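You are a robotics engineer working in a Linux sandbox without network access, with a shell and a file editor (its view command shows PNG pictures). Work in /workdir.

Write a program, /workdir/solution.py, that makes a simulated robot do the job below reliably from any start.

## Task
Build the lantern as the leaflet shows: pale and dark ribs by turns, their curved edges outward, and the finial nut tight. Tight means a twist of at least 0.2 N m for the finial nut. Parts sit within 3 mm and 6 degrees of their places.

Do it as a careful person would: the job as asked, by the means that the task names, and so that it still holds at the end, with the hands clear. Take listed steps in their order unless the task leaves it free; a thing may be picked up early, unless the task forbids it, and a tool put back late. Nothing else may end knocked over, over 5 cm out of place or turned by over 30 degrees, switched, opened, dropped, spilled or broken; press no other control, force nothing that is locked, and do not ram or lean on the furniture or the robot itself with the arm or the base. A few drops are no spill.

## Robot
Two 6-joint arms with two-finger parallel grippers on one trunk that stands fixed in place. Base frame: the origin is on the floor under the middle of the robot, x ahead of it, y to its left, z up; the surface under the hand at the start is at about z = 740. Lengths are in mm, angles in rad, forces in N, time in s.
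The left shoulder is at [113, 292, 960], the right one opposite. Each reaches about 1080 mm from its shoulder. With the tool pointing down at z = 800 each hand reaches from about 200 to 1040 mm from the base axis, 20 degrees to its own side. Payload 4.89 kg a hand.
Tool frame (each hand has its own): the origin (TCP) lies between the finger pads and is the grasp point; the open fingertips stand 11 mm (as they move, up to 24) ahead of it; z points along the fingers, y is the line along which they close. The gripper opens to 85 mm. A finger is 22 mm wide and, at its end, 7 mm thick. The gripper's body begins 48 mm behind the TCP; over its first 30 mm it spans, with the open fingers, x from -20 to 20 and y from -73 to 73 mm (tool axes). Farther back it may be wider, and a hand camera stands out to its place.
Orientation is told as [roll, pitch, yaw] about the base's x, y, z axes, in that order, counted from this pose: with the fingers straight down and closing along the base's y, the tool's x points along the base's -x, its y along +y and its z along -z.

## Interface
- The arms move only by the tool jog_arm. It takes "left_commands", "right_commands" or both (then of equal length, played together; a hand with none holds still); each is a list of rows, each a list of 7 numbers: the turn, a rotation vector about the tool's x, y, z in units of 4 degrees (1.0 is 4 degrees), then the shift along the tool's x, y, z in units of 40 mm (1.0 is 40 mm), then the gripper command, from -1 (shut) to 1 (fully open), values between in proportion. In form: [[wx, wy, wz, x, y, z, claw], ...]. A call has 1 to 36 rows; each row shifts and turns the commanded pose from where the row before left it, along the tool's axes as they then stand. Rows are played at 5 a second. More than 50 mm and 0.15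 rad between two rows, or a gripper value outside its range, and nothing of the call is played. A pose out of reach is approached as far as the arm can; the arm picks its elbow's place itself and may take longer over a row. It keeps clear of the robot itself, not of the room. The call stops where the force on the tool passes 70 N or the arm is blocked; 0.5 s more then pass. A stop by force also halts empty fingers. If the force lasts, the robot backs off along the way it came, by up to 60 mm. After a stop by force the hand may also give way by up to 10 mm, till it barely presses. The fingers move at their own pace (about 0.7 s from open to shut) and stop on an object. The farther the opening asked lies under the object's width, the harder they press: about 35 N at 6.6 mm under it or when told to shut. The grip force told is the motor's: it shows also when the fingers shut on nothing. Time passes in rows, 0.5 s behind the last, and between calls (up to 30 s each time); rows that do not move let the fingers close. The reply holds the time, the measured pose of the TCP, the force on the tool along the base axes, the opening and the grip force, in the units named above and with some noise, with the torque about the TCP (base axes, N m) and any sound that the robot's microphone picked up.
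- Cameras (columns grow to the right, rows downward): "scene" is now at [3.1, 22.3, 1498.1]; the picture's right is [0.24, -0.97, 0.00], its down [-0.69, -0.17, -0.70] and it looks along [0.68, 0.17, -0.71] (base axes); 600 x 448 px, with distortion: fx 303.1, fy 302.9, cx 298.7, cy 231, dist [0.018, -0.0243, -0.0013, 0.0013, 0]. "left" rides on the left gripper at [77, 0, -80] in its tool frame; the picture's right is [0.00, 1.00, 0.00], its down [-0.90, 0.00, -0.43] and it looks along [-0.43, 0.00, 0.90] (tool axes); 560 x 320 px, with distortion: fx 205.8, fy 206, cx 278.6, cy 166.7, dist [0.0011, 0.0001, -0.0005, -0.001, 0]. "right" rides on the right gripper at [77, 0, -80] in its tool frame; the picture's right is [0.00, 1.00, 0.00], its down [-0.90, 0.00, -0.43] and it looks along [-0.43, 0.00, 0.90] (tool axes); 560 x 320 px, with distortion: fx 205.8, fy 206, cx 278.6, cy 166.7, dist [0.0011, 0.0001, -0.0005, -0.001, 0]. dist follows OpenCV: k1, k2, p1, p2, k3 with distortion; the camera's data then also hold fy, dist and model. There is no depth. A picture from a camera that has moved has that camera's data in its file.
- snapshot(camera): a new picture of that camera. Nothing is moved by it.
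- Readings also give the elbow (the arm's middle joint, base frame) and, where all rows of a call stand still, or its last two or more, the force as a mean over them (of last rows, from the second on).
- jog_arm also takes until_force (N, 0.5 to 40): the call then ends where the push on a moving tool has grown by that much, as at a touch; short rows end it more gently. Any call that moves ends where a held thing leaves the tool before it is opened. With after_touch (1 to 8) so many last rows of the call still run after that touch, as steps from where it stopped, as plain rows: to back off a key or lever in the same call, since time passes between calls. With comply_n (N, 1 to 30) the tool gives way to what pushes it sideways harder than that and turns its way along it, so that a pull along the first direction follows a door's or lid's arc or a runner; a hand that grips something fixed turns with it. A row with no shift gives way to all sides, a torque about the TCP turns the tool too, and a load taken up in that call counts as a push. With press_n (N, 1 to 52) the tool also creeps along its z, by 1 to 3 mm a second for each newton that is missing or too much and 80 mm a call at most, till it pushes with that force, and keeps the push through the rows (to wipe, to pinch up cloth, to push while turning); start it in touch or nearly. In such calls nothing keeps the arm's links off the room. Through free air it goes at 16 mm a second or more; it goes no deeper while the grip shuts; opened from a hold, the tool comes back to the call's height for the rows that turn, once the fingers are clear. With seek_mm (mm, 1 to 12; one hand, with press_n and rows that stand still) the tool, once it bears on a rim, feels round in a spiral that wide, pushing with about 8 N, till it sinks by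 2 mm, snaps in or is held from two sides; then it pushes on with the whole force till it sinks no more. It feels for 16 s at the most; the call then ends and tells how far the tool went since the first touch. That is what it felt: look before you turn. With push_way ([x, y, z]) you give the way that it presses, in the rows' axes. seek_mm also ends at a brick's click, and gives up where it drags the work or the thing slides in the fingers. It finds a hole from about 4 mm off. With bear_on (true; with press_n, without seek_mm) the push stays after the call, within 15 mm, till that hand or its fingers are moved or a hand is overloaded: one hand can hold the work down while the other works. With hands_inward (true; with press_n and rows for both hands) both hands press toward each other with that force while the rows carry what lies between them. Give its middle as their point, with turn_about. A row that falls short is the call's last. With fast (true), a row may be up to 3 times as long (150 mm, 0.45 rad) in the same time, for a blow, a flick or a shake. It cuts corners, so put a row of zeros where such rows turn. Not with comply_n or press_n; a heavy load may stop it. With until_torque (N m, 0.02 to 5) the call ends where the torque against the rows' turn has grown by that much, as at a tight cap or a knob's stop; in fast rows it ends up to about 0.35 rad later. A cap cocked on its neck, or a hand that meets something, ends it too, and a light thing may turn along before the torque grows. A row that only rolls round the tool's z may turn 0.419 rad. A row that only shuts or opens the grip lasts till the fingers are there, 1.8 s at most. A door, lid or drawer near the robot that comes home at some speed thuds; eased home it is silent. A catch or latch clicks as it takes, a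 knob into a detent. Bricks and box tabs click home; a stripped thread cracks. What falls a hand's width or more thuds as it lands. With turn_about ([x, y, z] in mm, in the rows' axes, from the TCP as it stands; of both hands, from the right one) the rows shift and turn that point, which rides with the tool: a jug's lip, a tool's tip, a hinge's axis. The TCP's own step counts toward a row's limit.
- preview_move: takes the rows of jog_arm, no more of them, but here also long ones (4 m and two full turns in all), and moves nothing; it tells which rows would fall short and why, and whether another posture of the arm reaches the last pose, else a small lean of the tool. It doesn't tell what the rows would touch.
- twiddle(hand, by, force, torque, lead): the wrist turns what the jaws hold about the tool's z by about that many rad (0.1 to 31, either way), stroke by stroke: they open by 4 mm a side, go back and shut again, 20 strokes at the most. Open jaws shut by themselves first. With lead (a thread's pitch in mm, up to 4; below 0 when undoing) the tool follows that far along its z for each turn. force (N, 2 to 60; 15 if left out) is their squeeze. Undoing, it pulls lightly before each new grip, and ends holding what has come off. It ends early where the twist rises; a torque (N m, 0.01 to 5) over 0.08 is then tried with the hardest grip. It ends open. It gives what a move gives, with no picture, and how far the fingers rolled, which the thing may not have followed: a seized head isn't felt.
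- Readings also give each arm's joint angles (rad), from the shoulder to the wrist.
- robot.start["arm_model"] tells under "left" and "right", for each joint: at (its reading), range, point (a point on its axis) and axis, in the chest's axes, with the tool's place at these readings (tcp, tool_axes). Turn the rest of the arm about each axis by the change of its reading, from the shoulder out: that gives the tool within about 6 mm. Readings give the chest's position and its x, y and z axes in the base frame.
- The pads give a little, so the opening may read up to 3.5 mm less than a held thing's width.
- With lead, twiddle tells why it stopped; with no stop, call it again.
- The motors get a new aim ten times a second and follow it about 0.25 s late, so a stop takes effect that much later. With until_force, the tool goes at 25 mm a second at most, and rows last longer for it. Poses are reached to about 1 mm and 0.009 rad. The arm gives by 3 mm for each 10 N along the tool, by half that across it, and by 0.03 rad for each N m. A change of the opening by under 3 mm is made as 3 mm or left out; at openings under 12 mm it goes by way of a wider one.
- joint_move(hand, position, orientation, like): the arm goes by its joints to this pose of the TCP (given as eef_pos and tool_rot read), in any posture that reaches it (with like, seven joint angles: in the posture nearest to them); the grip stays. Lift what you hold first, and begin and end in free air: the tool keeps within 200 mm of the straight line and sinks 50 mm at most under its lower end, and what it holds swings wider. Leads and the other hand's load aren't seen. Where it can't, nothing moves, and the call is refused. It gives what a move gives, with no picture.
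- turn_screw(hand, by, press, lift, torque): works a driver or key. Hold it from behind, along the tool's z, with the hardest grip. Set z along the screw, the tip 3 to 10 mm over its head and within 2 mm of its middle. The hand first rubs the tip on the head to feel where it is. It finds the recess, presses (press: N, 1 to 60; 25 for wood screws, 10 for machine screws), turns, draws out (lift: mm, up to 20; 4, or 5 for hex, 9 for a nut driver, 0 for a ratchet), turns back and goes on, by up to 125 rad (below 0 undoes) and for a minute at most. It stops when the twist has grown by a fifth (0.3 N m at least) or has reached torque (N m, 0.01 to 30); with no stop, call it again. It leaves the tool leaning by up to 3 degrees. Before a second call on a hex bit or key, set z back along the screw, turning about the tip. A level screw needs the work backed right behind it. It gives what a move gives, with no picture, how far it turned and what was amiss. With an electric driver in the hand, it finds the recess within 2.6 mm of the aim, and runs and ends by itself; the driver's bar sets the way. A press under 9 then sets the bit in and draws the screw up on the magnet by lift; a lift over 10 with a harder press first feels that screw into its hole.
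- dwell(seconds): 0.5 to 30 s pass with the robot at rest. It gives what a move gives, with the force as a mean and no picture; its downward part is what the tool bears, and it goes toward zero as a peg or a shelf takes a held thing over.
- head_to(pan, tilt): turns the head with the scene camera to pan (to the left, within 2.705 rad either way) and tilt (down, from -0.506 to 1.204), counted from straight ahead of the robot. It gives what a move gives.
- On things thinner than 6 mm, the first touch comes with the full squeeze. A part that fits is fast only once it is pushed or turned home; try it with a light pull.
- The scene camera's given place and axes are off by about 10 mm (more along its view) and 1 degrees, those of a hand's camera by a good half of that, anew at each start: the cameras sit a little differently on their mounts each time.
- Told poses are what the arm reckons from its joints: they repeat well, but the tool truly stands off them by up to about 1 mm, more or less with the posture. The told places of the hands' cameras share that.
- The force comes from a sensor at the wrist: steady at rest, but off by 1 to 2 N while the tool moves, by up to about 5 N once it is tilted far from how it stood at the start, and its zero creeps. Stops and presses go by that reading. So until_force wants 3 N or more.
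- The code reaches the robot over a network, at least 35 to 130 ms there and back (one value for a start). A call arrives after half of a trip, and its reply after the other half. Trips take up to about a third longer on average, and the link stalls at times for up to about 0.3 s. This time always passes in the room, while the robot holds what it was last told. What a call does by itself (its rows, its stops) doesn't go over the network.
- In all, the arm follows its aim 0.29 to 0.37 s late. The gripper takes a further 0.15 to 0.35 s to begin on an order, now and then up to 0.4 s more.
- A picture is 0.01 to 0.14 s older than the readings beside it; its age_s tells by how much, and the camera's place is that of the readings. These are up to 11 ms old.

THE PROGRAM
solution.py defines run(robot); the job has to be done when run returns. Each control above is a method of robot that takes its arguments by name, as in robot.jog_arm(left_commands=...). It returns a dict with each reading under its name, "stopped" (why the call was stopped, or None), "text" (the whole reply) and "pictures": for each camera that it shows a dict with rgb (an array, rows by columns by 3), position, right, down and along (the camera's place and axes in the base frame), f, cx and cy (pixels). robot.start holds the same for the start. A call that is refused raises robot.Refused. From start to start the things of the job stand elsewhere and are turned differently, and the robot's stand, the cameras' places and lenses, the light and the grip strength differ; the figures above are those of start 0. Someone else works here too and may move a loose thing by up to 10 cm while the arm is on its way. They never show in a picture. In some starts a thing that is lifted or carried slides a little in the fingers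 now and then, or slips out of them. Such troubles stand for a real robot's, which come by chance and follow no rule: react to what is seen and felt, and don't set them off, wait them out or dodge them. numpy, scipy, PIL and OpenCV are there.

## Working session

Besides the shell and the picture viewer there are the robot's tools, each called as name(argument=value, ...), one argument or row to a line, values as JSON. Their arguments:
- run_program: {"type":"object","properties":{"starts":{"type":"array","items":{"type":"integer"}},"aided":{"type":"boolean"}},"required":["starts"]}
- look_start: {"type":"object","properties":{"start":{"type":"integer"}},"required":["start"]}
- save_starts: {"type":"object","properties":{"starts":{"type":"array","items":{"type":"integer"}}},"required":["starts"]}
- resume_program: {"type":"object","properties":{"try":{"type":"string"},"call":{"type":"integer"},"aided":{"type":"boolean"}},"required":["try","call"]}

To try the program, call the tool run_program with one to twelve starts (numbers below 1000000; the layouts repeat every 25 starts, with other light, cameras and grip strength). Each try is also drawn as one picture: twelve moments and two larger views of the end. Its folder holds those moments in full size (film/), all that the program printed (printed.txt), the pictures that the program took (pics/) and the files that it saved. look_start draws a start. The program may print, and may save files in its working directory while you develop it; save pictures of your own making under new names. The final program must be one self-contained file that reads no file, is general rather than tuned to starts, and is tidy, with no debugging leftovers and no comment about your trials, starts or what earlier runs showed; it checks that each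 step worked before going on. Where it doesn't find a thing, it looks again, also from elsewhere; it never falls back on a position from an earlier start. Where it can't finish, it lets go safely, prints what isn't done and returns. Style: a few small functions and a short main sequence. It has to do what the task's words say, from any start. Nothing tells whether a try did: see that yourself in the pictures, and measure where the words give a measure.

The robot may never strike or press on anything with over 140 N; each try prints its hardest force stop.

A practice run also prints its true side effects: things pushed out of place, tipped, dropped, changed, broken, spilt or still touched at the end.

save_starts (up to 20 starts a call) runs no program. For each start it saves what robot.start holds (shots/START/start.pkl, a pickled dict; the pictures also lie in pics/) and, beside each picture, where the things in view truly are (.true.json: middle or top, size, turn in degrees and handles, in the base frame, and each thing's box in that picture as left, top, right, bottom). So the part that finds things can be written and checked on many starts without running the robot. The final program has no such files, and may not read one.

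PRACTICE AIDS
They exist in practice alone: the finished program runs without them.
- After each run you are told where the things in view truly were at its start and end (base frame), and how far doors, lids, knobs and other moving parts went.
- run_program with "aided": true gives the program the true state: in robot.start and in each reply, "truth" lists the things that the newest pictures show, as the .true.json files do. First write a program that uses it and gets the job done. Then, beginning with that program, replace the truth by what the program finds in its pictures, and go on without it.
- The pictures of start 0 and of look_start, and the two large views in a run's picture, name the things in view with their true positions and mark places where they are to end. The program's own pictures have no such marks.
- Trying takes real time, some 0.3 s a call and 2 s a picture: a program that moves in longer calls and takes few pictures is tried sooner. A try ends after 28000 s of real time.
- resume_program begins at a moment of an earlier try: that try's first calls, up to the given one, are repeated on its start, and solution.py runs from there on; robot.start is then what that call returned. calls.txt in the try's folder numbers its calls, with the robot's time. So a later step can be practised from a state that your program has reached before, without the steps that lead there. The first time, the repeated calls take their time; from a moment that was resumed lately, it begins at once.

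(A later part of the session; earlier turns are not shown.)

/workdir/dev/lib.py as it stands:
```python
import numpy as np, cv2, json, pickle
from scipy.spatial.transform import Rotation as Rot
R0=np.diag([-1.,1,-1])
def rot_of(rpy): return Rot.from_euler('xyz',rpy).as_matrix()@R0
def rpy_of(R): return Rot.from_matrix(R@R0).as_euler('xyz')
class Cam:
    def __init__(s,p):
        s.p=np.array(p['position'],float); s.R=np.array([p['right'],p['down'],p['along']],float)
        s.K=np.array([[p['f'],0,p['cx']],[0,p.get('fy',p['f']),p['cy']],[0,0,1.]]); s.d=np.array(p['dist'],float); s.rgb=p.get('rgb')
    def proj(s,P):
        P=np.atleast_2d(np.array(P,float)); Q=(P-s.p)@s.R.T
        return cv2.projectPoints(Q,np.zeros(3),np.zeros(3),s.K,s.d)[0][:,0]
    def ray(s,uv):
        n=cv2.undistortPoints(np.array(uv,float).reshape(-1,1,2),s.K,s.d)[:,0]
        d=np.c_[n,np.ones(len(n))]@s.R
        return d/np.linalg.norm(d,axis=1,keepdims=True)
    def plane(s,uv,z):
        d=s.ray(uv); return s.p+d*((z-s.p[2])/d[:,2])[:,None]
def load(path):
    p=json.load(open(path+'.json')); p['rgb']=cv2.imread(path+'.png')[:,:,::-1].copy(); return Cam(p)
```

View /workdir/v/a.png

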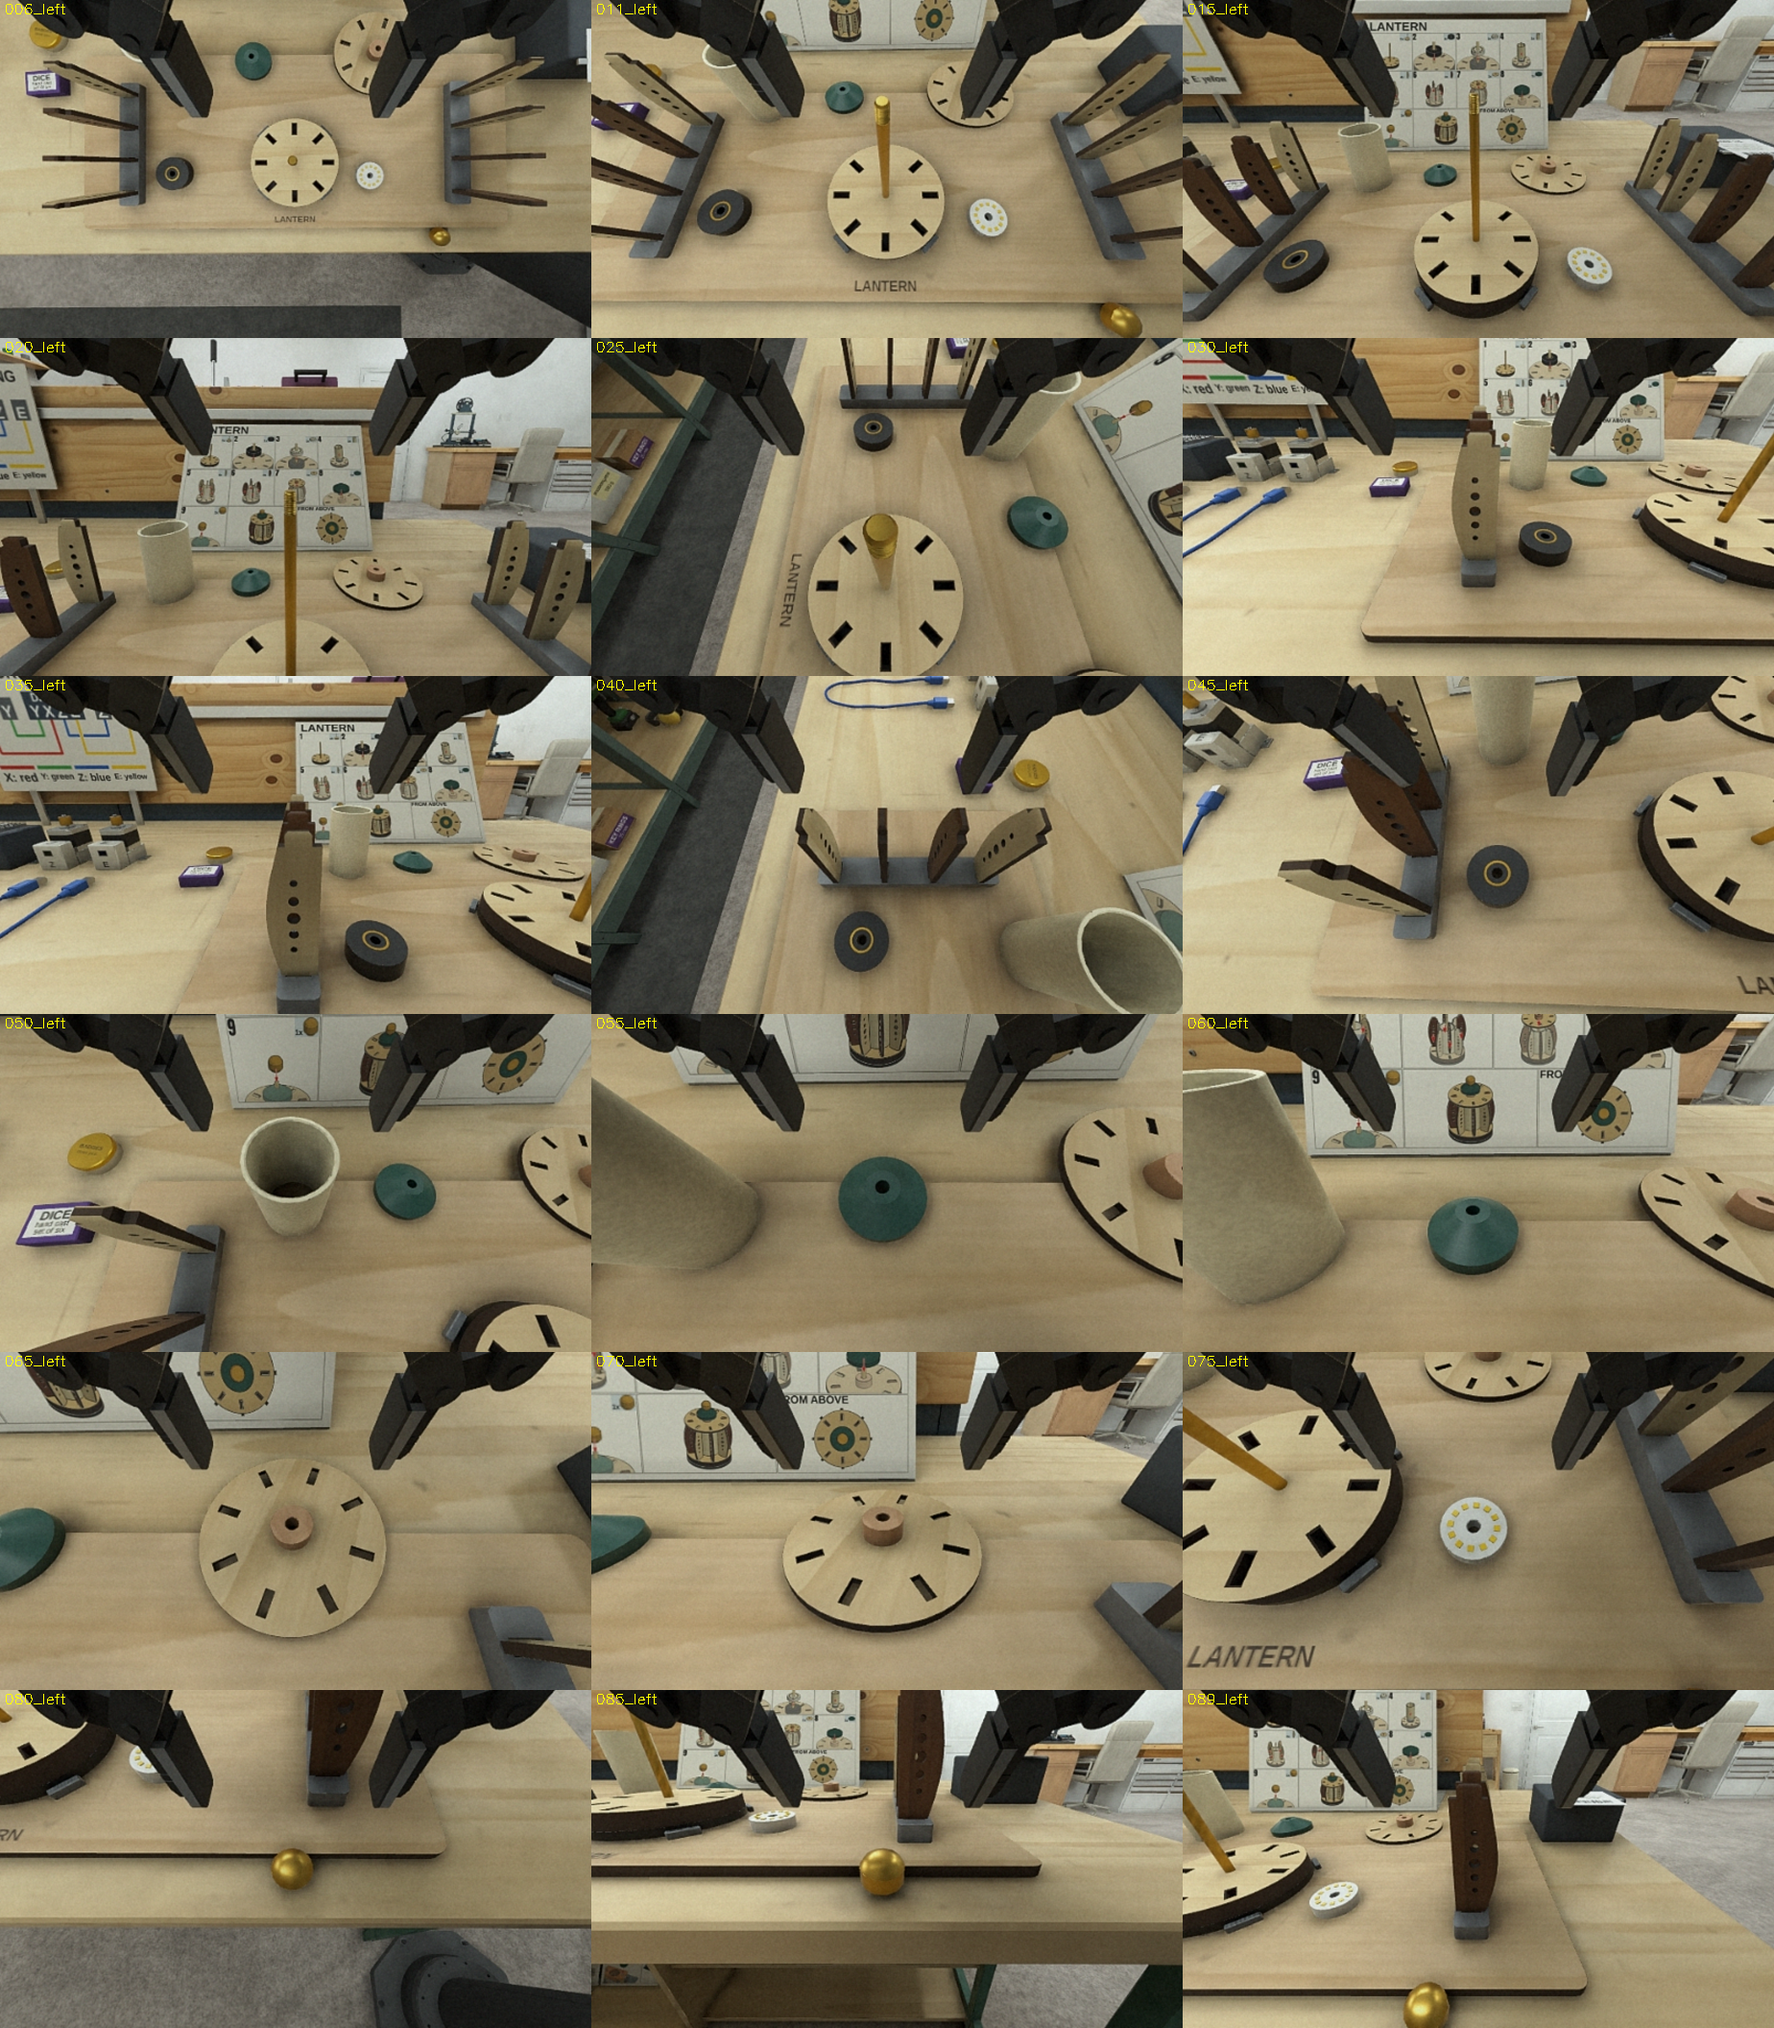

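```bash
cd /workdir; grep -n -A1 STOP runs/005_start1/printed.txt | cut -c1-300; grep -n -B1 -A1 "1.226e" runs/005_start1/printed.txt; cat > dev/rect.py <<'E'
import sys; sys.path.insert(0,'/workdir/dev')
from lib import *
def rect(c,O,U,V,ur,vr,ppm,grid=10):
    us=np.arange(ur[0],ur[1],1/ppm); vs=np.arange(vr[1],vr[0],-1/ppm)
    P=np.array(O,float)+us[None,:,None]*np.array(U)+vs[:,None,None]*np.array(V)
    Q=(P-c.p)@c.R.T; x=Q[...,0]/Q[...,2]; y=Q[...,1]/Q[...,2]
    k1,k2,p1,p2,_=c.d; r2=x*x+y*y; f=1+k1*r2+k2*r2*r2
    xd=x*f+2*p1*x*y+p2*(r2+2*x*x); yd=y*f+p1*(r2+2*y*y)+2*p2*x*y
    im=cv2.remap(c.rgb[:,:,::-1].copy(),(xd*c.K[0,0]+c.K[0,2]).astype(np.float32),(yd*c.K[1,1]+c.K[1,2]).astype(np.float32),cv2.INTER_CUBIC)
    im=np.clip(255*(im/255.)**0.7,0,255).astype(np.uint8)
    if grid:
        for u in np.arange(np.ceil(ur[0]/grid)*grid,ur[1],grid):
            i=int(round((u-ur[0])*ppm)); im[::4,i:i+1]=(255,255,0); cv2.putText(im,str(int(u)),(i+2,12),0,.35,(0,255,255))
        for v in np.arange(np.ceil(vr[0]/grid)*grid,vr[1],grid):
            i=int(round((vr[1]-v)*ppm)); im[i:i+1,::4]=(255,255,0); cv2.putText(im,str(int(v)),(2,i-2),0,.35,(0,255,255))
    return im
E
python3 -c "
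import sys; sys.path.insert(0,'dev')
from rect import *
D='runs/005_start1/pics/'
u=np.array([-.7071,-.7071,0]); n=np.array([.7071,-.7071,0]); Z=[0,0,1]
a=rect(load(D+'035_left'),np.array([879,505,0])-3*n,u,Z,(-30,30),(745,885),6)
b=rect(load(D+'030_left'),np.array([879,505,0])-3*n,u,Z,(-30,30),(745,885),6)
c=rect(load(D+'011_left'),np.array([728,290,770]),u,n,(-70,70),(-70,70),6)
cv2.imwrite('v/a.png',np.hstack([a,b,c]))
a=rect(load(D+'020_left'),np.array([728,290,0]),u,Z,(-20,20),(850,940),8)
b=rect(load(D+'060_left'),np.array([889,221,0]),u,Z,(-40,40),(720,810),8)
c=rect(load(D+'085_left'),np.array([483,212,0]),u,Z,(-25,25),(700,790),8)
cv2.imwrite('v/b.png',np.hstack([a,b,c]))
"
```

```text
33-left go [966.1 300.9 877.8] err [-2.4  1.1 -0.8] [ 0.003 -0.003  0.   ] t 55.3
34:left go [ 963.7  302.  1000. ] err [ 1.000e-01  2.000e-01 -1.226e+02] [-0.001 -0.001 -0.   ] t 56.4
35-left go [ 907.3  202.7 1000. ] err [-0.1  0.4 -0.2] [0.001 0.004 0.   ] t 58.5
```

View /workdir/v/a.png

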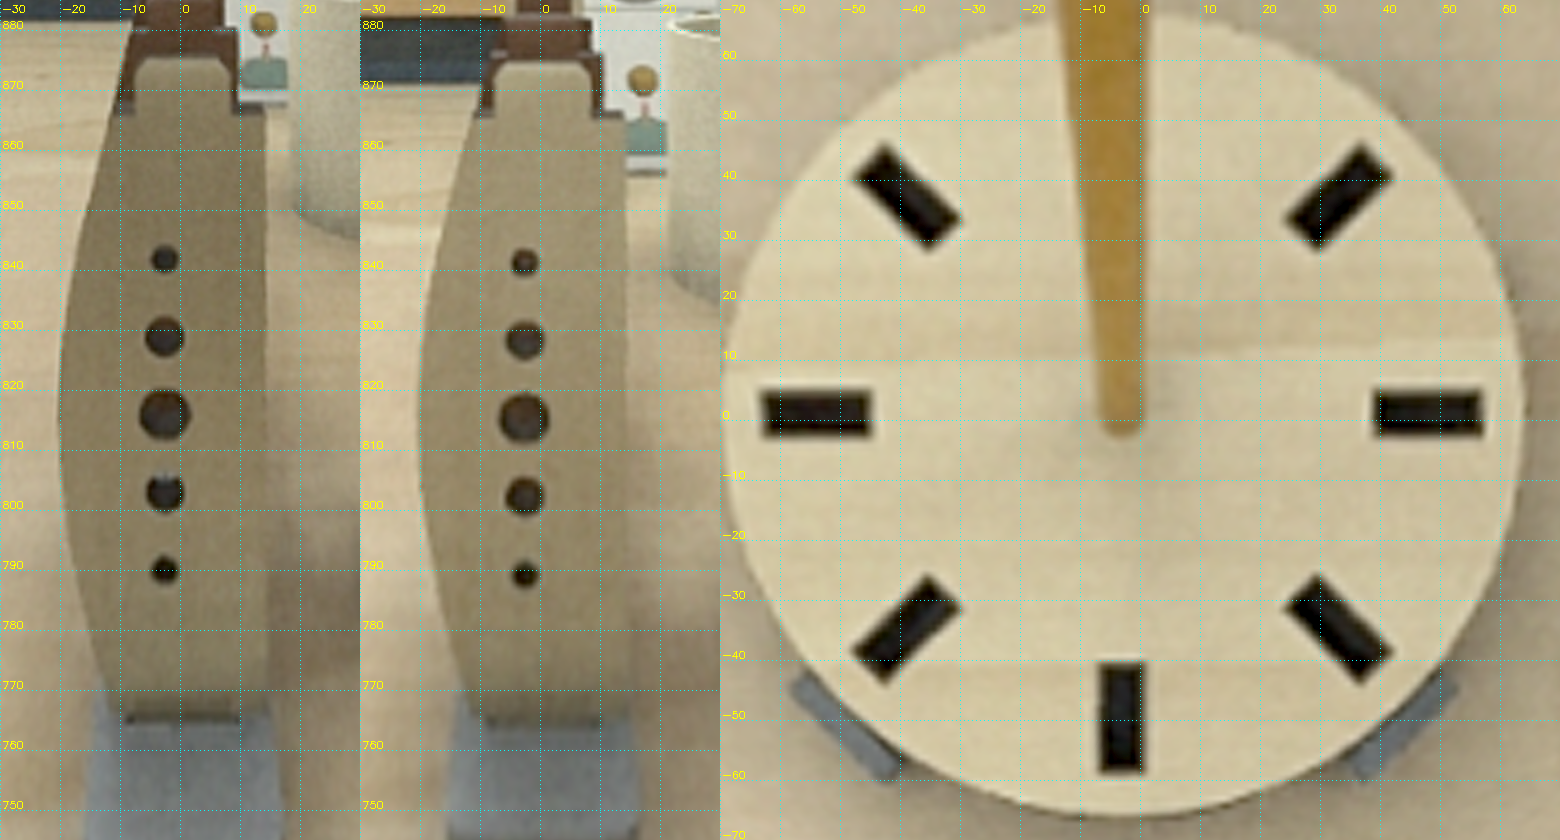

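View /workdir/v/b.png

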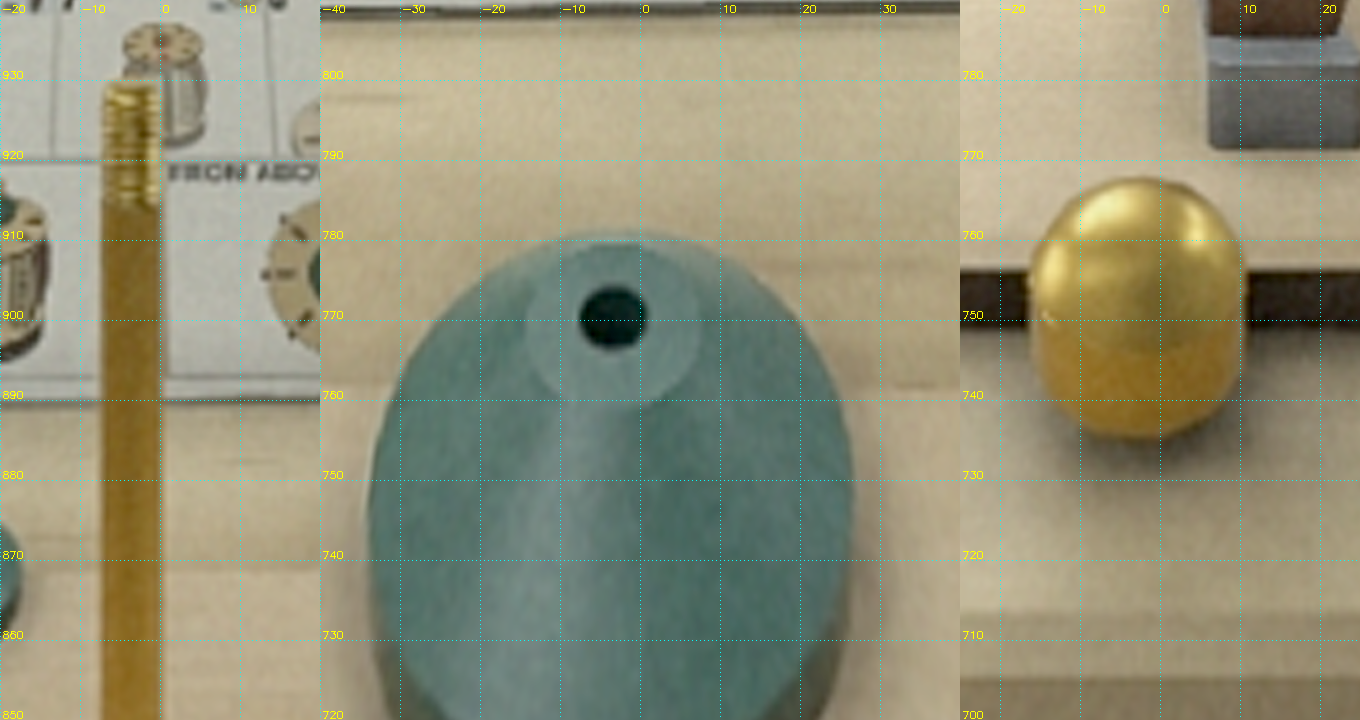

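```bash
cd /workdir; cat > dev/mot.py <<'E'
class Arm:
    def __init__(s,robot,hand):
        s.robot=robot; s.hand=hand; s.last=robot.start; s.grip=1.0; s.cp,s.cR=s.pose()
    def pose(s):
        return np.array(s.last[s.hand+'_eef_pos'],float), rot_of(s.last[s.hand+'_tool_rot'])
    def rows(s,p0,Ra,p1,Rb,step=40,ang=0.12):
        w=Rot.from_matrix(Ra.T@Rb).as_rotvec(); d=np.array(p1,float)-p0
        n=max(1,int(np.ceil(max(np.linalg.norm(d)/step,np.linalg.norm(w)/ang))))
        out=[];R=Ra
        for i in range(n):
            out.append([*map(float,w/n/np.radians(4)),*map(float,R.T@d/n/40),s.grip]); R=R@Rot.from_rotvec(w/n).as_matrix()
        return out
    def jog(s,rows,**k):
        for i in range(0,len(rows),36):
            s.last=s.robot.jog_arm(**{s.hand+'_commands':rows[i:i+36]},**k)
            s.notes()
            if s.last['stopped']: print('STOP',s.last['stopped']); break
        return s.last
    def notes(s):
        for l in s.last['text'].split('\n'):
            if not l.startswith(('t:','left_','right_','chest','head','left joints allow','right joints allow')): print('   NOTE',l[:400])
    def show(s,tag,p=None,R=None):
        q,Q=s.pose(); h=s.hand
        e='' if p is None else f'err {np.round(q-p,1)} {np.round(Rot.from_matrix(Q@R.T).as_rotvec(),3)}'
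        print(tag,np.round(q,1),e,'F',s.last[h+'_contact_force'],'M',s.last[h+'_moment'],'gap',s.last[h+'_finger_gap'],s.last[h+'_finger_force'],'t',s.last['t'])
    def go(s,p,R=None,step=40,hold=0,**k):
        p0,Ra=s.pose()
        if R is None: R=Ra
        s.jog(s.rows(p0,Ra,p,R,step)+[[0]*6+[s.grip]]*hold,**k)
        s.show('go',np.array(p,float),R)
    def gap(s,mm):
        s.grip=float(np.clip(mm/42.5-1,-1,1)); s.jog([[0]*6+[s.grip]]); s.show('grip %g'%mm)
    def snap(s):
        return s.robot.snapshot(camera=s.hand)
def tool(yaw,lean=0):
    return Rot.from_euler('z',np.radians(yaw)).as_matrix()@Rot.from_euler('y',-np.radians(lean)).as_matrix()@R0
np.set_printoptions(suppress=True)
E
cat > dev/e3.py <<'E'
def run(robot):
    L=Arm(robot,'left'); Rr=Arm(robot,'right')
    Rr.go([450,-200,1150],tool(0))
    Rr.go([450,-120,1170],tool(90,64.5))
    L.go([450,100,1100],tool(0))
    for g in (85,60,40,20,6,0):
        L.gap(g); Rr.snap(); L.snap()
    L.go([450,100,1100],tool(-90))
    for g in (0,6,20,40,60,85):
        L.gap(g); Rr.snap()
    L.go([600,300,1100],tool(-45))
    P=np.array([700,300,1000.]); R=tool(-45)
    for i in range(5): L.go(P,R)
    L.last=robot.dwell(seconds=1); L.show('dwell',P,R)
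    for i in range(3): L.go(P+[0.5*(i+1),0,0],R,hold=2)
    for i in range(6):
        L.jog([[0,0,0,0,0.3/40,0,1]]); L.show('y.3',P,R)
    for i in range(6):
        L.jog([[0,0,0,0,-0.3/40,0,1]]); L.show('y-.3',P,R)
    print(L.last['text'])
    r=robot.preview_move(left_commands=[[0,0,0,-10,0,0,1]]); print(r)
E
cat dev/lib.py dev/mot.py dev/e3.py > solution.py
```

```text
(no output)
```

run_program(
  starts=[1],
  aided=true,
)

```text
start 1: the program ran to its end; ended at 54 s after 57 calls; force stops 0; side effects: none; picture: runs/006_start1/film.png
truly, at the start (base frame, mm): battery puck middle [850.0, 434.0, 758.0], turned 33.0 degrees; lamp ring middle [631.0, 222.0, 756.0], turned 99.0 degrees; tube shade middle [957.0, 310.0, 799.0], turned 108.0 degrees; pale rib middle [879.0, 505.0, 813.0], turned 45.0 degrees; dark rib middle [549.0, 104.0, 813.0], turned -135.0 degrees; pale rib middle [584.0, 68.0, 813.0], turned -135.0 degrees; dark rib middle [915.0, 469.0, 813.0], turned 45.0 degrees; pale rib middle [985.0, 398.0, 813.0], turned 45.0 degrees; dark rib middle [514.0, 139.0, 813.0], turned -135.0 degrees; pale rib middle [620.0, 33.0, 813.0], turned -135.0 degrees; dark rib middle [950.0, 434.0, 813.0], turned 45.0 degrees; slotted crown middle [760.0, 76.0, 760.0], turned 116.0 degrees; lantern roof middle [889.0, 221.0, 761.0], turned -95.0 degrees; finial nut middle [483.0, 212.0, 754.0], turned -33.0 degrees; address label middle [525.0, -108.0, 815.0], turned -135.0 degrees; label feeder middle [559.0, -142.0, 777.0], turned -135.0 degrees
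truly, at the end (base frame, mm): battery puck middle [850.0, 434.0, 758.0], turned 33.0 degrees; lamp ring middle [631.0, 222.0, 756.0], turned 99.0 degrees; tube shade middle [957.0, 310.0, 799.0], turned 108.0 degrees; pale rib middle [879.0, 505.0, 813.0], turned 45.0 degrees; dark rib middle [549.0, 104.0, 813.0], turned -135.0 degrees; pale rib middle [584.0, 68.0, 813.0], turned -135.0 degrees; dark rib middle [915.0, 469.0, 813.0], turned 45.0 degrees; pale rib middle [985.0, 398.0, 813.0], turned 45.0 degrees; dark rib middle [514.0, 139.0, 813.0], turned -135.0 degrees; pale rib middle [620.0, 33.0, 813.0], turned -135.0 degrees; dark rib middle [950.0, 434.0, 813.0], turned 45.0 degrees; slotted crown middle [760.0, 76.0, 760.0], turned 116.0 degrees; lantern roof middle [889.0, 221.0, 761.0], turned -95.0 degrees; finial nut middle [483.0, 212.0, 754.0], turned -33.0 degrees; lantern foot middle [728.0, 290.0, 840.0], turned -135.0 degrees; lantern kit board middle [753.0, 265.0, 753.0], turned -135.0 degrees
 rad; no clear posture reaches the last pose from here)', 'left hand would fall short': 'row 1 (row 1: joint 3 at its end (1 is at the shoulder); short by 141.0 mm and 0.0 rad; no clear posture reaches the last pose from here)', 'truth': [{'name': 'battery puck', 'centre': [850.0, 434.0, 758.0], 'size': [51.0, 51.0, 17.0], 'yaw': 33.0, 'tilt': 0, 'foot_top_z': [750.0, 767.0]}, {'name': 'lamp ring', 'centre': [631.0, 222.0, 756.0], 'size': [42.0, 42.0, 12.0], 'yaw': 99.0, 'tilt': 0, 'foot_top_z': [750.0, 762.0]}, {'name': 'tube shade', 'centre': [957.0, 310.0, 799.0], 'size': [59.0, 59.0, 98.0], 'yaw': 108.0, 'tilt': 0, 'foot_top_z': [750.0, 848.0]}, {'name': 'pale rib', 'centre': [879.0, 505.0, 813.0], 'size': [35.0, 6.0, 124.0], 'yaw': 45.0, 'tilt': 0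, 'foot_top_z': [751.0, 875.0]}, {'name': 'dark rib', 'centre': [549.0, 104.0, 813.0], 'size': [35.0, 6.0, 124.0], 'yaw': -135.0, 'tilt': 0, 'foot_top_z': [751.0, 875.0]}, {'name': 'pale rib', 'centre': [584.0, 68.0, 813.0], 'size': [35.0, 6.0, 124.0], 'yaw': -135.0, 'tilt': 0, 'foot_top_z': [751.0, 875.0]}, {'name': 'dark rib', 'centre': [915.0, 469.0, 813.0], 'size': [35.0, 6.0, 124.0], 'yaw': 45.0, 'tilt': 0, 'foot_top_z': [751.0, 875.0]}, {'name': 'pale rib', 'centre': [985.0, 398.0, 813.0], 'size': [35.0, 6.0, 124.0], 'yaw': 45.0, 'tilt': 0, 'foot_top_z': [751.0, 875.0]}, {'name': 'dark rib', 'centre': [514.0, 139.0, 813.0], 'size': [35.0, 6.0, 124.0], 'yaw': -135.0, 'tilt': 0, 'foot_top_z': [751.0, 875.0]}, {'name': 'pale rib', 'centre': [620.0, 33.0, 813.0], 'size': [35.0, 6.0, 124.0], 'yaw': -135.0, 'tilt': 0, 'foot_top_z': [751.0, 875.0]}, {'name': 'dark rib', 'centre': [950.0, 434.0, 813.0], 'size': [35.0, 6.0, 124.0], 'yaw': 45.0, 'tilt': 0, 'foot_top_z': [751.0, 875.0]}, {'name': 'slotted crown', 'centre': [760.0, 76.0, 760.0], 'size': [132.0, 132.0, 20.0], 'yaw': 116.0, 'tilt': 0, 'foot_top_z': [750.0, 770.0]}, {'name': 'lantern roof', 'centre': [889.0, 221.0, 761.0], 'size': [58.0, 58.0, 22.0], 'yaw': -95.0, 'tilt': 0, 'foot_top_z': [750.0, 772.0]}, {'name': 'finial nut', 'centre': [483.0, 212.0, 754.0], 'size': [27.0, 27.0, 24.0], 'yaw': -33.0, 'tilt': 14, 'foot_top_z': [738.0, 769.0]}, {'name': 'lantern foot', 'centre': [728.0, 290.0, 840.0], 'size': [132.0, 132.0, 180.0], 'yaw': -135.0, 'tilt': 0, 'foot_top_z': [750.0, 930.0]}, {'name': 'lantern kit board', 'centre': [753.0, 265.0, 753.0], 'size': [680.0, 280.0, 26.0], 'yaw': -135.0, 'tilt': 0, 'foot_top_z': [740.0, 766.0]}], 'pictures': {}}
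```

```bash
cd /workdir; grep -v "^left_\|^right_\|^chest\|^head" runs/006_start1/printed.txt | cut -c1-260; cd runs/006_start1/pics;  R=($(ls *right.png)); python3 -c "
import sys; sys.path.insert(0,'/workdir/dev')
from rect import *
R='${R[@]}'.split()[1:]
print(R)
a=rect(load(R[4][:-4]),[450,100,1100],[1,0,0],[0,0,1],(-130,110),(-40,200),3.2,20)
b=rect(load(R[7][:-4]),[450,100,1100],[1,0,0],[0,0,1],(-90,90),(-40,200),3.2,20)
c=rect(load(R[11][:-4]),[450,100,1100],[1,0,0],[0,0,1],(-90,90),(-40,200),3.2,20)
cv2.imwrite('/workdir/v/a.png',np.hstack([a,b,c]))
"
```

```text
go [ 449.7 -199.6 1150.2] err [-0.3  0.4  0.2] [0.002 0.    0.   ] F [0.4, 0.5, -0.4] M [-0.06, 0.07, -0.01] gap 85.0 0.1 t 1.9
go [ 450.6 -120.1 1169.8] err [ 0.6 -0.1 -0.2] [0.004 0.001 0.   ] F [1.4, 0.7, -1.4] M [0.16, 0.17, 0.28] gap 85.0 0.1 t 5.8
go [ 449.8   98.6 1099.1] err [-0.2 -1.4 -0.9] [0.002 0.004 0.002] F [0.0, -0.3, 0.4] M [0.02, 0.01, 0.0] gap 85.0 0.0 t 8.7
grip 85 [ 450.    99.1 1099.3]  F [0.2, 0.1, 0.5] M [-0.03, 0.04, 0.0] gap 85.0 0.1 t 9.6
grip 60 [ 450.    99.1 1099.3]  F [0.2, 0.2, 0.5] M [-0.04, 0.03, 0.0] gap 60.5 0.0 t 11.1
grip 40 [ 450.    99.1 1099.3]  F [-0.1, -0.1, 0.4] M [0.0, -0.01, 0.0] gap 40.2 0.1 t 13.0
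grip 20 [ 450.    99.1 1099.3]  F [0.1, 0.2, 0.5] M [-0.05, 0.02, 0.0] gap 20.3 0.1 t 14.5
grip 6 [ 450.    99.1 1099.2]  F [-0.1, 0.1, 0.5] M [-0.03, -0.02, 0.0] gap 6.6 0.0 t 16.2
grip 0 [ 450.    99.1 1099.3]  F [0.0, 0.0, 0.4] M [-0.01, 0.01, 0.01] gap 0.0 24.6 t 17.7
go [ 449.6  100.4 1100.7] err [-0.4  0.4  0.7] [-0.    -0.003 -0.001] F [0.5, -0.9, 0.4] M [0.12, 0.06, 0.0] gap 0.0 24.0 t 21.4
grip 0 [ 449.6  100.4 1100.7]  F [0.6, -0.6, 0.3] M [0.06, 0.08, 0.01] gap 0.0 24.3 t 22.4
grip 6 [ 449.6  100.4 1100.7]  F [0.7, -0.6, 0.3] M [0.08, 0.09, 0.0] gap 5.9 0.1 t 23.8
grip 20 [ 449.6  100.4 1100.7]  F [0.7, -0.7, 0.3] M [0.09, 0.09, 0.0] gap 19.9 0.1 t 25.2
grip 40 [ 449.6  100.4 1100.7]  F [0.7, -0.6, 0.3] M [0.08, 0.08, 0.0] gap 39.9 0.0 t 26.6
grip 60 [ 449.6  100.4 1100.7]  F [0.8, -0.4, 0.5] M [0.04, 0.1, 0.0] gap 59.8 0.0 t 28.0
grip 85 [ 449.6  100.4 1100.7]  F [0.6, -0.9, 0.5] M [0.12, 0.06, 0.0] gap 84.7 0.1 t 29.4
go [ 600.7  300.3 1099.9] err [ 0.7  0.3 -0.1] [ 0.002  0.005 -0.004] F [-0.2, -0.5, 0.9] M [0.05, -0.04, 0.0] gap 84.7 0.0 t 31.8
go [ 700.1  299.  1000.3] err [ 0.1 -1.   0.3] [-0.002 -0.002  0.003] F [-0.1, 0.0, 0.6] M [-0.03, -0.01, 0.0] gap 84.7 0.1 t 33.3
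go [ 699.6  300.3 1000.1] err [-0.4  0.3  0.1] [-0.004 -0.004 -0.006] F [0.3, -0.7, 0.9] M [0.09, 0.04, 0.0] gap 84.7 0.1 t 34.2
go [ 700.7  300.5 1000.1] err [0.7 0.5 0.1] [ 0.006 -0.001  0.003] F [-0.2, -0.6, 0.6] M [0.08, -0.04, 0.01] gap 84.7 0.1 t 35.1
go [699.8 300.1 999.9] err [-0.2  0.1 -0.1] [-0.005  0.005  0.003] F [0.1, -0.2, 0.4] M [0.02, 0.0, -0.01] gap 84.7 0.0 t 36.0
go [ 699.9  299.2 1000.3] err [-0.1 -0.8  0.3] [ 0.005 -0.002 -0.006] F [0.0, -0.4, 0.4] M [0.04, -0.01, 0.01] gap 84.7 0.1 t 36.9
dwell [ 699.9  299.4 1000.3] err [-0.1 -0.6  0.3] [ 0.005 -0.002 -0.006] F [-0.3, -0.4, 0.3] M [0.04, -0.05, 0.01] gap 84.7 0.1 t 38.5
go [ 700.7  300.6 1000.1] err [0.2 0.6 0.1] [-0.004 -0.004  0.003] F [0.4, -0.5, 0.7] M [0.06, 0.06, -0.01] gap 84.7 0.2 t 39.8
go [701.  299.9 999.4] err [ 0.  -0.1 -0.6] [0.004 0.006 0.003] F [0.4, -0.2, 0.5] M [0.01, 0.06, 0.01] gap 84.7 0.1 t 41.1
go [ 701.8  299.9 1000.1] err [ 0.3 -0.1  0.1] [-0.004 -0.004 -0.005] F [0.0, 0.0, 0.2] M [-0.02, -0.01, 0.0] gap 84.7 0.0 t 42.4
y.3 [ 701.8  299.9 1000.1] err [ 1.8 -0.1  0.1] [-0.004 -0.004 -0.005] F [-0.1, 0.0, 0.3] M [-0.03, -0.01, 0.01] gap 84.7 0.1 t 43.3
y.3 [ 701.8  299.9 1000.1] err [ 1.8 -0.1  0.1] [-0.004 -0.004 -0.005] F [0.1, 0.0, 0.1] M [-0.03, 0.01, 0.01] gap 84.7 0.0 t 44.2
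y.3 [ 701.8  299.9 1000.1] err [ 1.8 -0.1  0.1] [-0.004 -0.004 -0.005] F [0.0, -0.2, 0.3] M [0.02, 0.0, 0.01] gap 84.7 0.1 t 45.1
y.3 [ 702.7  300.2 1000. ] err [2.7 0.2 0. ] [-0.004 -0.004 -0.005] F [-0.2, -0.1, 0.2] M [-0.01, -0.03, 0.0] gap 84.7 0.1 t 46.1
y.3 [ 702.3  301.1 1000. ] err [2.3 1.1 0. ] [-0.004 -0.004 -0.005] F [-0.1, -0.4, 0.1] M [0.04, -0.02, 0.0] gap 84.7 0.1 t 47.0
y.3 [ 702.3  301.1 1000. ] err [2.3 1.1 0. ] [-0.004 -0.004 -0.005] F [-0.1, -0.2, 0.1] M [0.02, -0.02, 0.0] gap 84.7 0.1 t 48.0
y-.3 [ 702.3  301.1 1000. ] err [2.3 1.1 0. ] [-0.004 -0.004 -0.005] F [-0.2, -0.4, 0.2] M [0.05, -0.03, 0.0] gap 84.7 0.0 t 48.9
y-.3 [ 702.2  301.1 1000. ] err [2.2 1.1 0. ] [-0.004 -0.004 -0.005] F [-0.2, -0.3, 0.2] M [0.04, -0.02, 0.01] gap 84.7 0.1 t 49.8
y-.3 [702.5 300.1 999.8] err [ 2.5  0.1 -0.2] [-0.004 -0.004 -0.005] F [0.1, -0.2, -0.1] M [0.02, 0.01, 0.0] gap 84.7 0.0 t 50.7
y-.3 [ 701.3  299.7 1000. ] err [ 1.3 -0.3  0. ] [-0.004 -0.004 -0.005] F [0.6, -0.5, 0.5] M [0.07, 0.09, 0.0] gap 84.7 0.0 t 51.8
y-.3 [ 701.3  299.7 1000.1] err [ 1.3 -0.3  0.1] [-0.004 -0.004 -0.005] F [0.5, -0.6, 0.4] M [0.08, 0.07, 0.0] gap 84.7 0.1 t 52.7
y-.3 [ 701.3  299.7 1000.1] err [ 1.3 -0.3  0.1] [-0.004 -0.004 -0.005] F [0.5, -0.5, 0.3] M [0.07, 0.06, 0.0] gap 84.7 0.0 t 53.6
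t: 53.6
left joints allow a turn about the tool's z of: [2.094, -3.84]
{'stopped': None, 'text': 'left hand would fall short: row 1 (row 1: joint 3 at its end (1 is at the shoulder); short by 141.0 mm and 0.0 rad; no clear posture reaches the last pose from here)', 'left hand would fall short': 'row 1 (row 1: joint 3 at its end (  File "<string>", line 4
    R='000_right.png
      ^
SyntaxError: unterminated string literal (detected at line 4)
```

View /workdir/v/a.png

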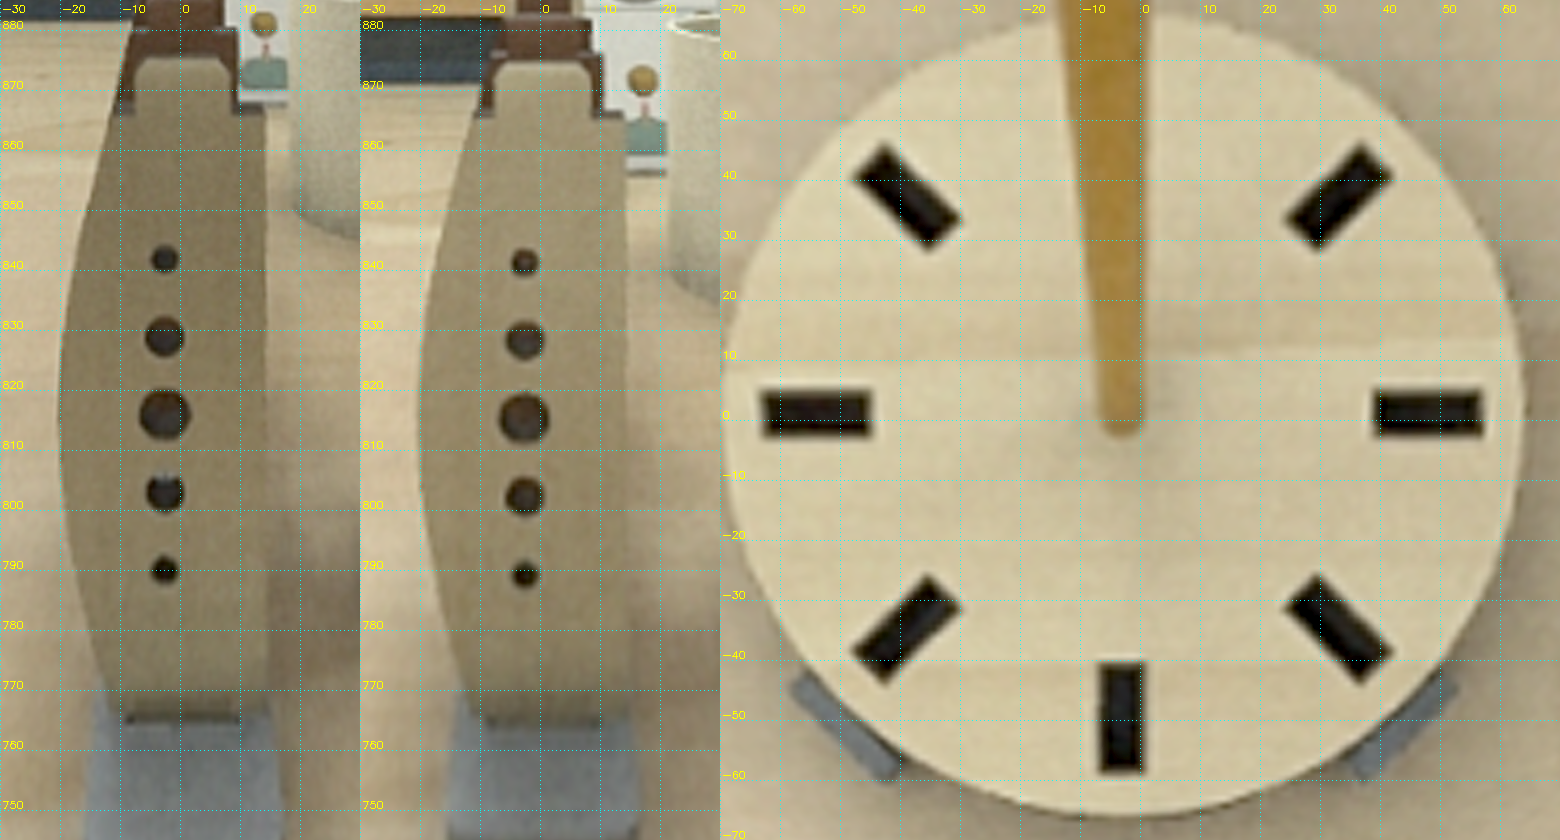

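```bash
cd /workdir; cd runs/006_start1/pics; python3 -c "
import sys,glob; sys.path.insert(0,'/workdir/dev')
from rect import *
R=sorted(glob.glob('*right.png'))[1:]
a=rect(load(R[4][:-4]),[450,100,1100],[1,0,0],[0,0,1],(-130,110),(-40,200),2.8,20)
b=rect(load(R[7][:-4]),[450,100,1100],[1,0,0],[0,0,1],(-90,90),(-40,200),2.8,20)
c=rect(load(R[11][:-4]),[450,100,1100],[1,0,0],[0,0,1],(-90,90),(-40,200),2.8,20)
cv2.imwrite('/workdir/v/a.png',np.hstack([a,b,c]))
"; cd /workdir
cat > dev/e4.py <<'E'
def run(robot):
    L=Arm(robot,'left'); Rr=Arm(robot,'right')
    Rr.go([400,-400,1100],tool(0))
    cp,cR=L.cp,L.cR
    def to(p,R):
        nonlocal cp,cR
        L.jog(L.rows(cp,cR,p,R)); cp,cR=np.array(p,float),R
        q,Q=L.pose(); return q,Q
    log=[]
    for P,R in [(np.array([700,300,1000.]),tool(-45)),(np.array([720,280,1000.]),tool(20,32))]:
        to(P,R)
        for ax in range(3):
            for d in list(np.arange(0,3.01,.25))+list(np.arange(2.75,-.01,-.25)):
                p=P+np.eye(3)[ax]*d; q,Q=to(p,R); log.append(('p',ax,d,q-P,Rot.from_matrix(Q@R.T).as_rotvec(),L.last['left_joint angles']))
        for ax in range(3):
            for d in list(np.arange(0,.0241,.002))+list(np.arange(.022,-.001,-.002)):
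                q,Q=to(P,Rot.from_rotvec(np.eye(3)[ax]*d).as_matrix()@R); log.append(('r',ax,d,q-P,Rot.from_matrix(Q@R.T).as_rotvec(),L.last['left_joint angles']))
    pickle.dump(log,open('log.pkl','wb'))
E
cat dev/lib.py dev/mot.py dev/e4.py > solution.py
```

```text
(no output)
```

View /workdir/v/a.png

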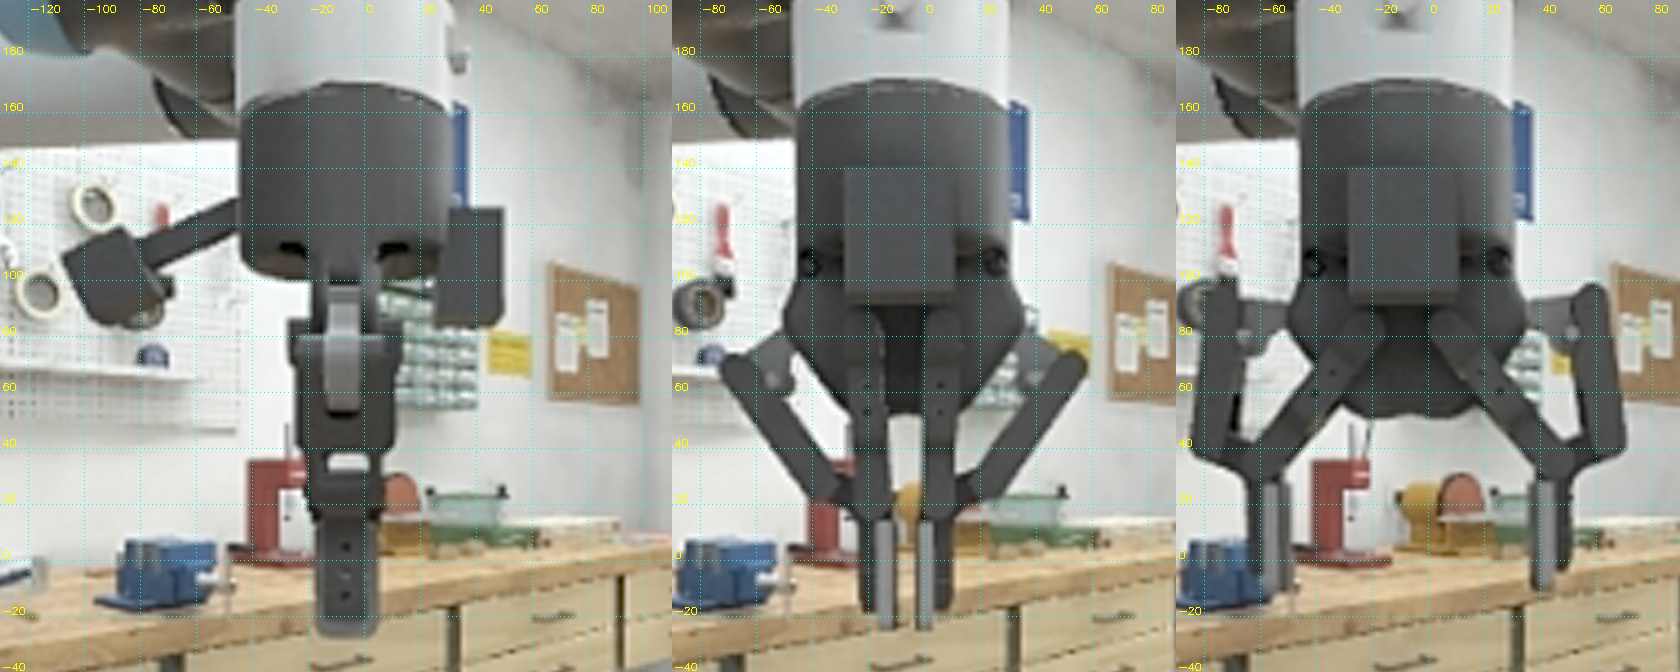

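run_program(
  starts=[1],
  aided=true,
)

```text
start 1: the program ran to its end; ended at 285 s after 303 calls; force stops 0; side effects: none; picture: runs/007_start1/film.png
truly, at the start (base frame, mm): battery puck middle [850.0, 434.0, 758.0], turned 33.0 degrees; lamp ring middle [631.0, 222.0, 756.0], turned 99.0 degrees; tube shade middle [957.0, 310.0, 799.0], turned 108.0 degrees; pale rib middle [879.0, 505.0, 813.0], turned 45.0 degrees; dark rib middle [549.0, 104.0, 813.0], turned -135.0 degrees; pale rib middle [584.0, 68.0, 813.0], turned -135.0 degrees; dark rib middle [915.0, 469.0, 813.0], turned 45.0 degrees; pale rib middle [985.0, 398.0, 813.0], turned 45.0 degrees; dark rib middle [514.0, 139.0, 813.0], turned -135.0 degrees; pale rib middle [620.0, 33.0, 813.0], turned -135.0 degrees; dark rib middle [950.0, 434.0, 813.0], turned 45.0 degrees; slotted crown middle [760.0, 76.0, 760.0], turned 116.0 degrees; lantern roof middle [889.0, 221.0, 761.0], turned -95.0 degrees; finial nut middle [483.0, 212.0, 754.0], turned -33.0 degrees; address label middle [525.0, -108.0, 815.0], turned -135.0 degrees; label feeder middle [559.0, -142.0, 777.0], turned -135.0 degrees
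truly, at the end (base frame, mm): battery puck middle [850.0, 434.0, 758.0], turned 33.0 degrees; lamp ring middle [631.0, 222.0, 756.0], turned 99.0 degrees; tube shade middle [957.0, 310.0, 799.0], turned 108.0 degrees; pale rib middle [879.0, 505.0, 813.0], turned 45.0 degrees; dark rib middle [549.0, 104.0, 813.0], turned -135.0 degrees; pale rib middle [584.0, 68.0, 813.0], turned -135.0 degrees; dark rib middle [915.0, 469.0, 813.0], turned 45.0 degrees; pale rib middle [985.0, 398.0, 813.0], turned 45.0 degrees; dark rib middle [514.0, 139.0, 813.0], turned -135.0 degrees; pale rib middle [620.0, 33.0, 813.0], turned -135.0 degrees; dark rib middle [950.0, 434.0, 813.0], turned 45.0 degrees; slotted crown middle [760.0, 76.0, 760.0], turned 116.0 degrees; lantern roof middle [889.0, 221.0, 761.0], turned -95.0 degrees; finial nut middle [483.0, 212.0, 754.0], turned -33.0 degrees; lantern foot middle [728.0, 290.0, 840.0], turned -135.0 degrees; lantern kit board middle [753.0, 265.0, 753.0], turned -135.0 degrees
go [ 399.5 -399.6 1100.7] err [-0.5  0.4  0.7] [0.004 0.    0.   ] F [0.8, 0.6, 0.0] M [-0.11, 0.11, 0.0] gap 85.0 0.0 t 2.9
```

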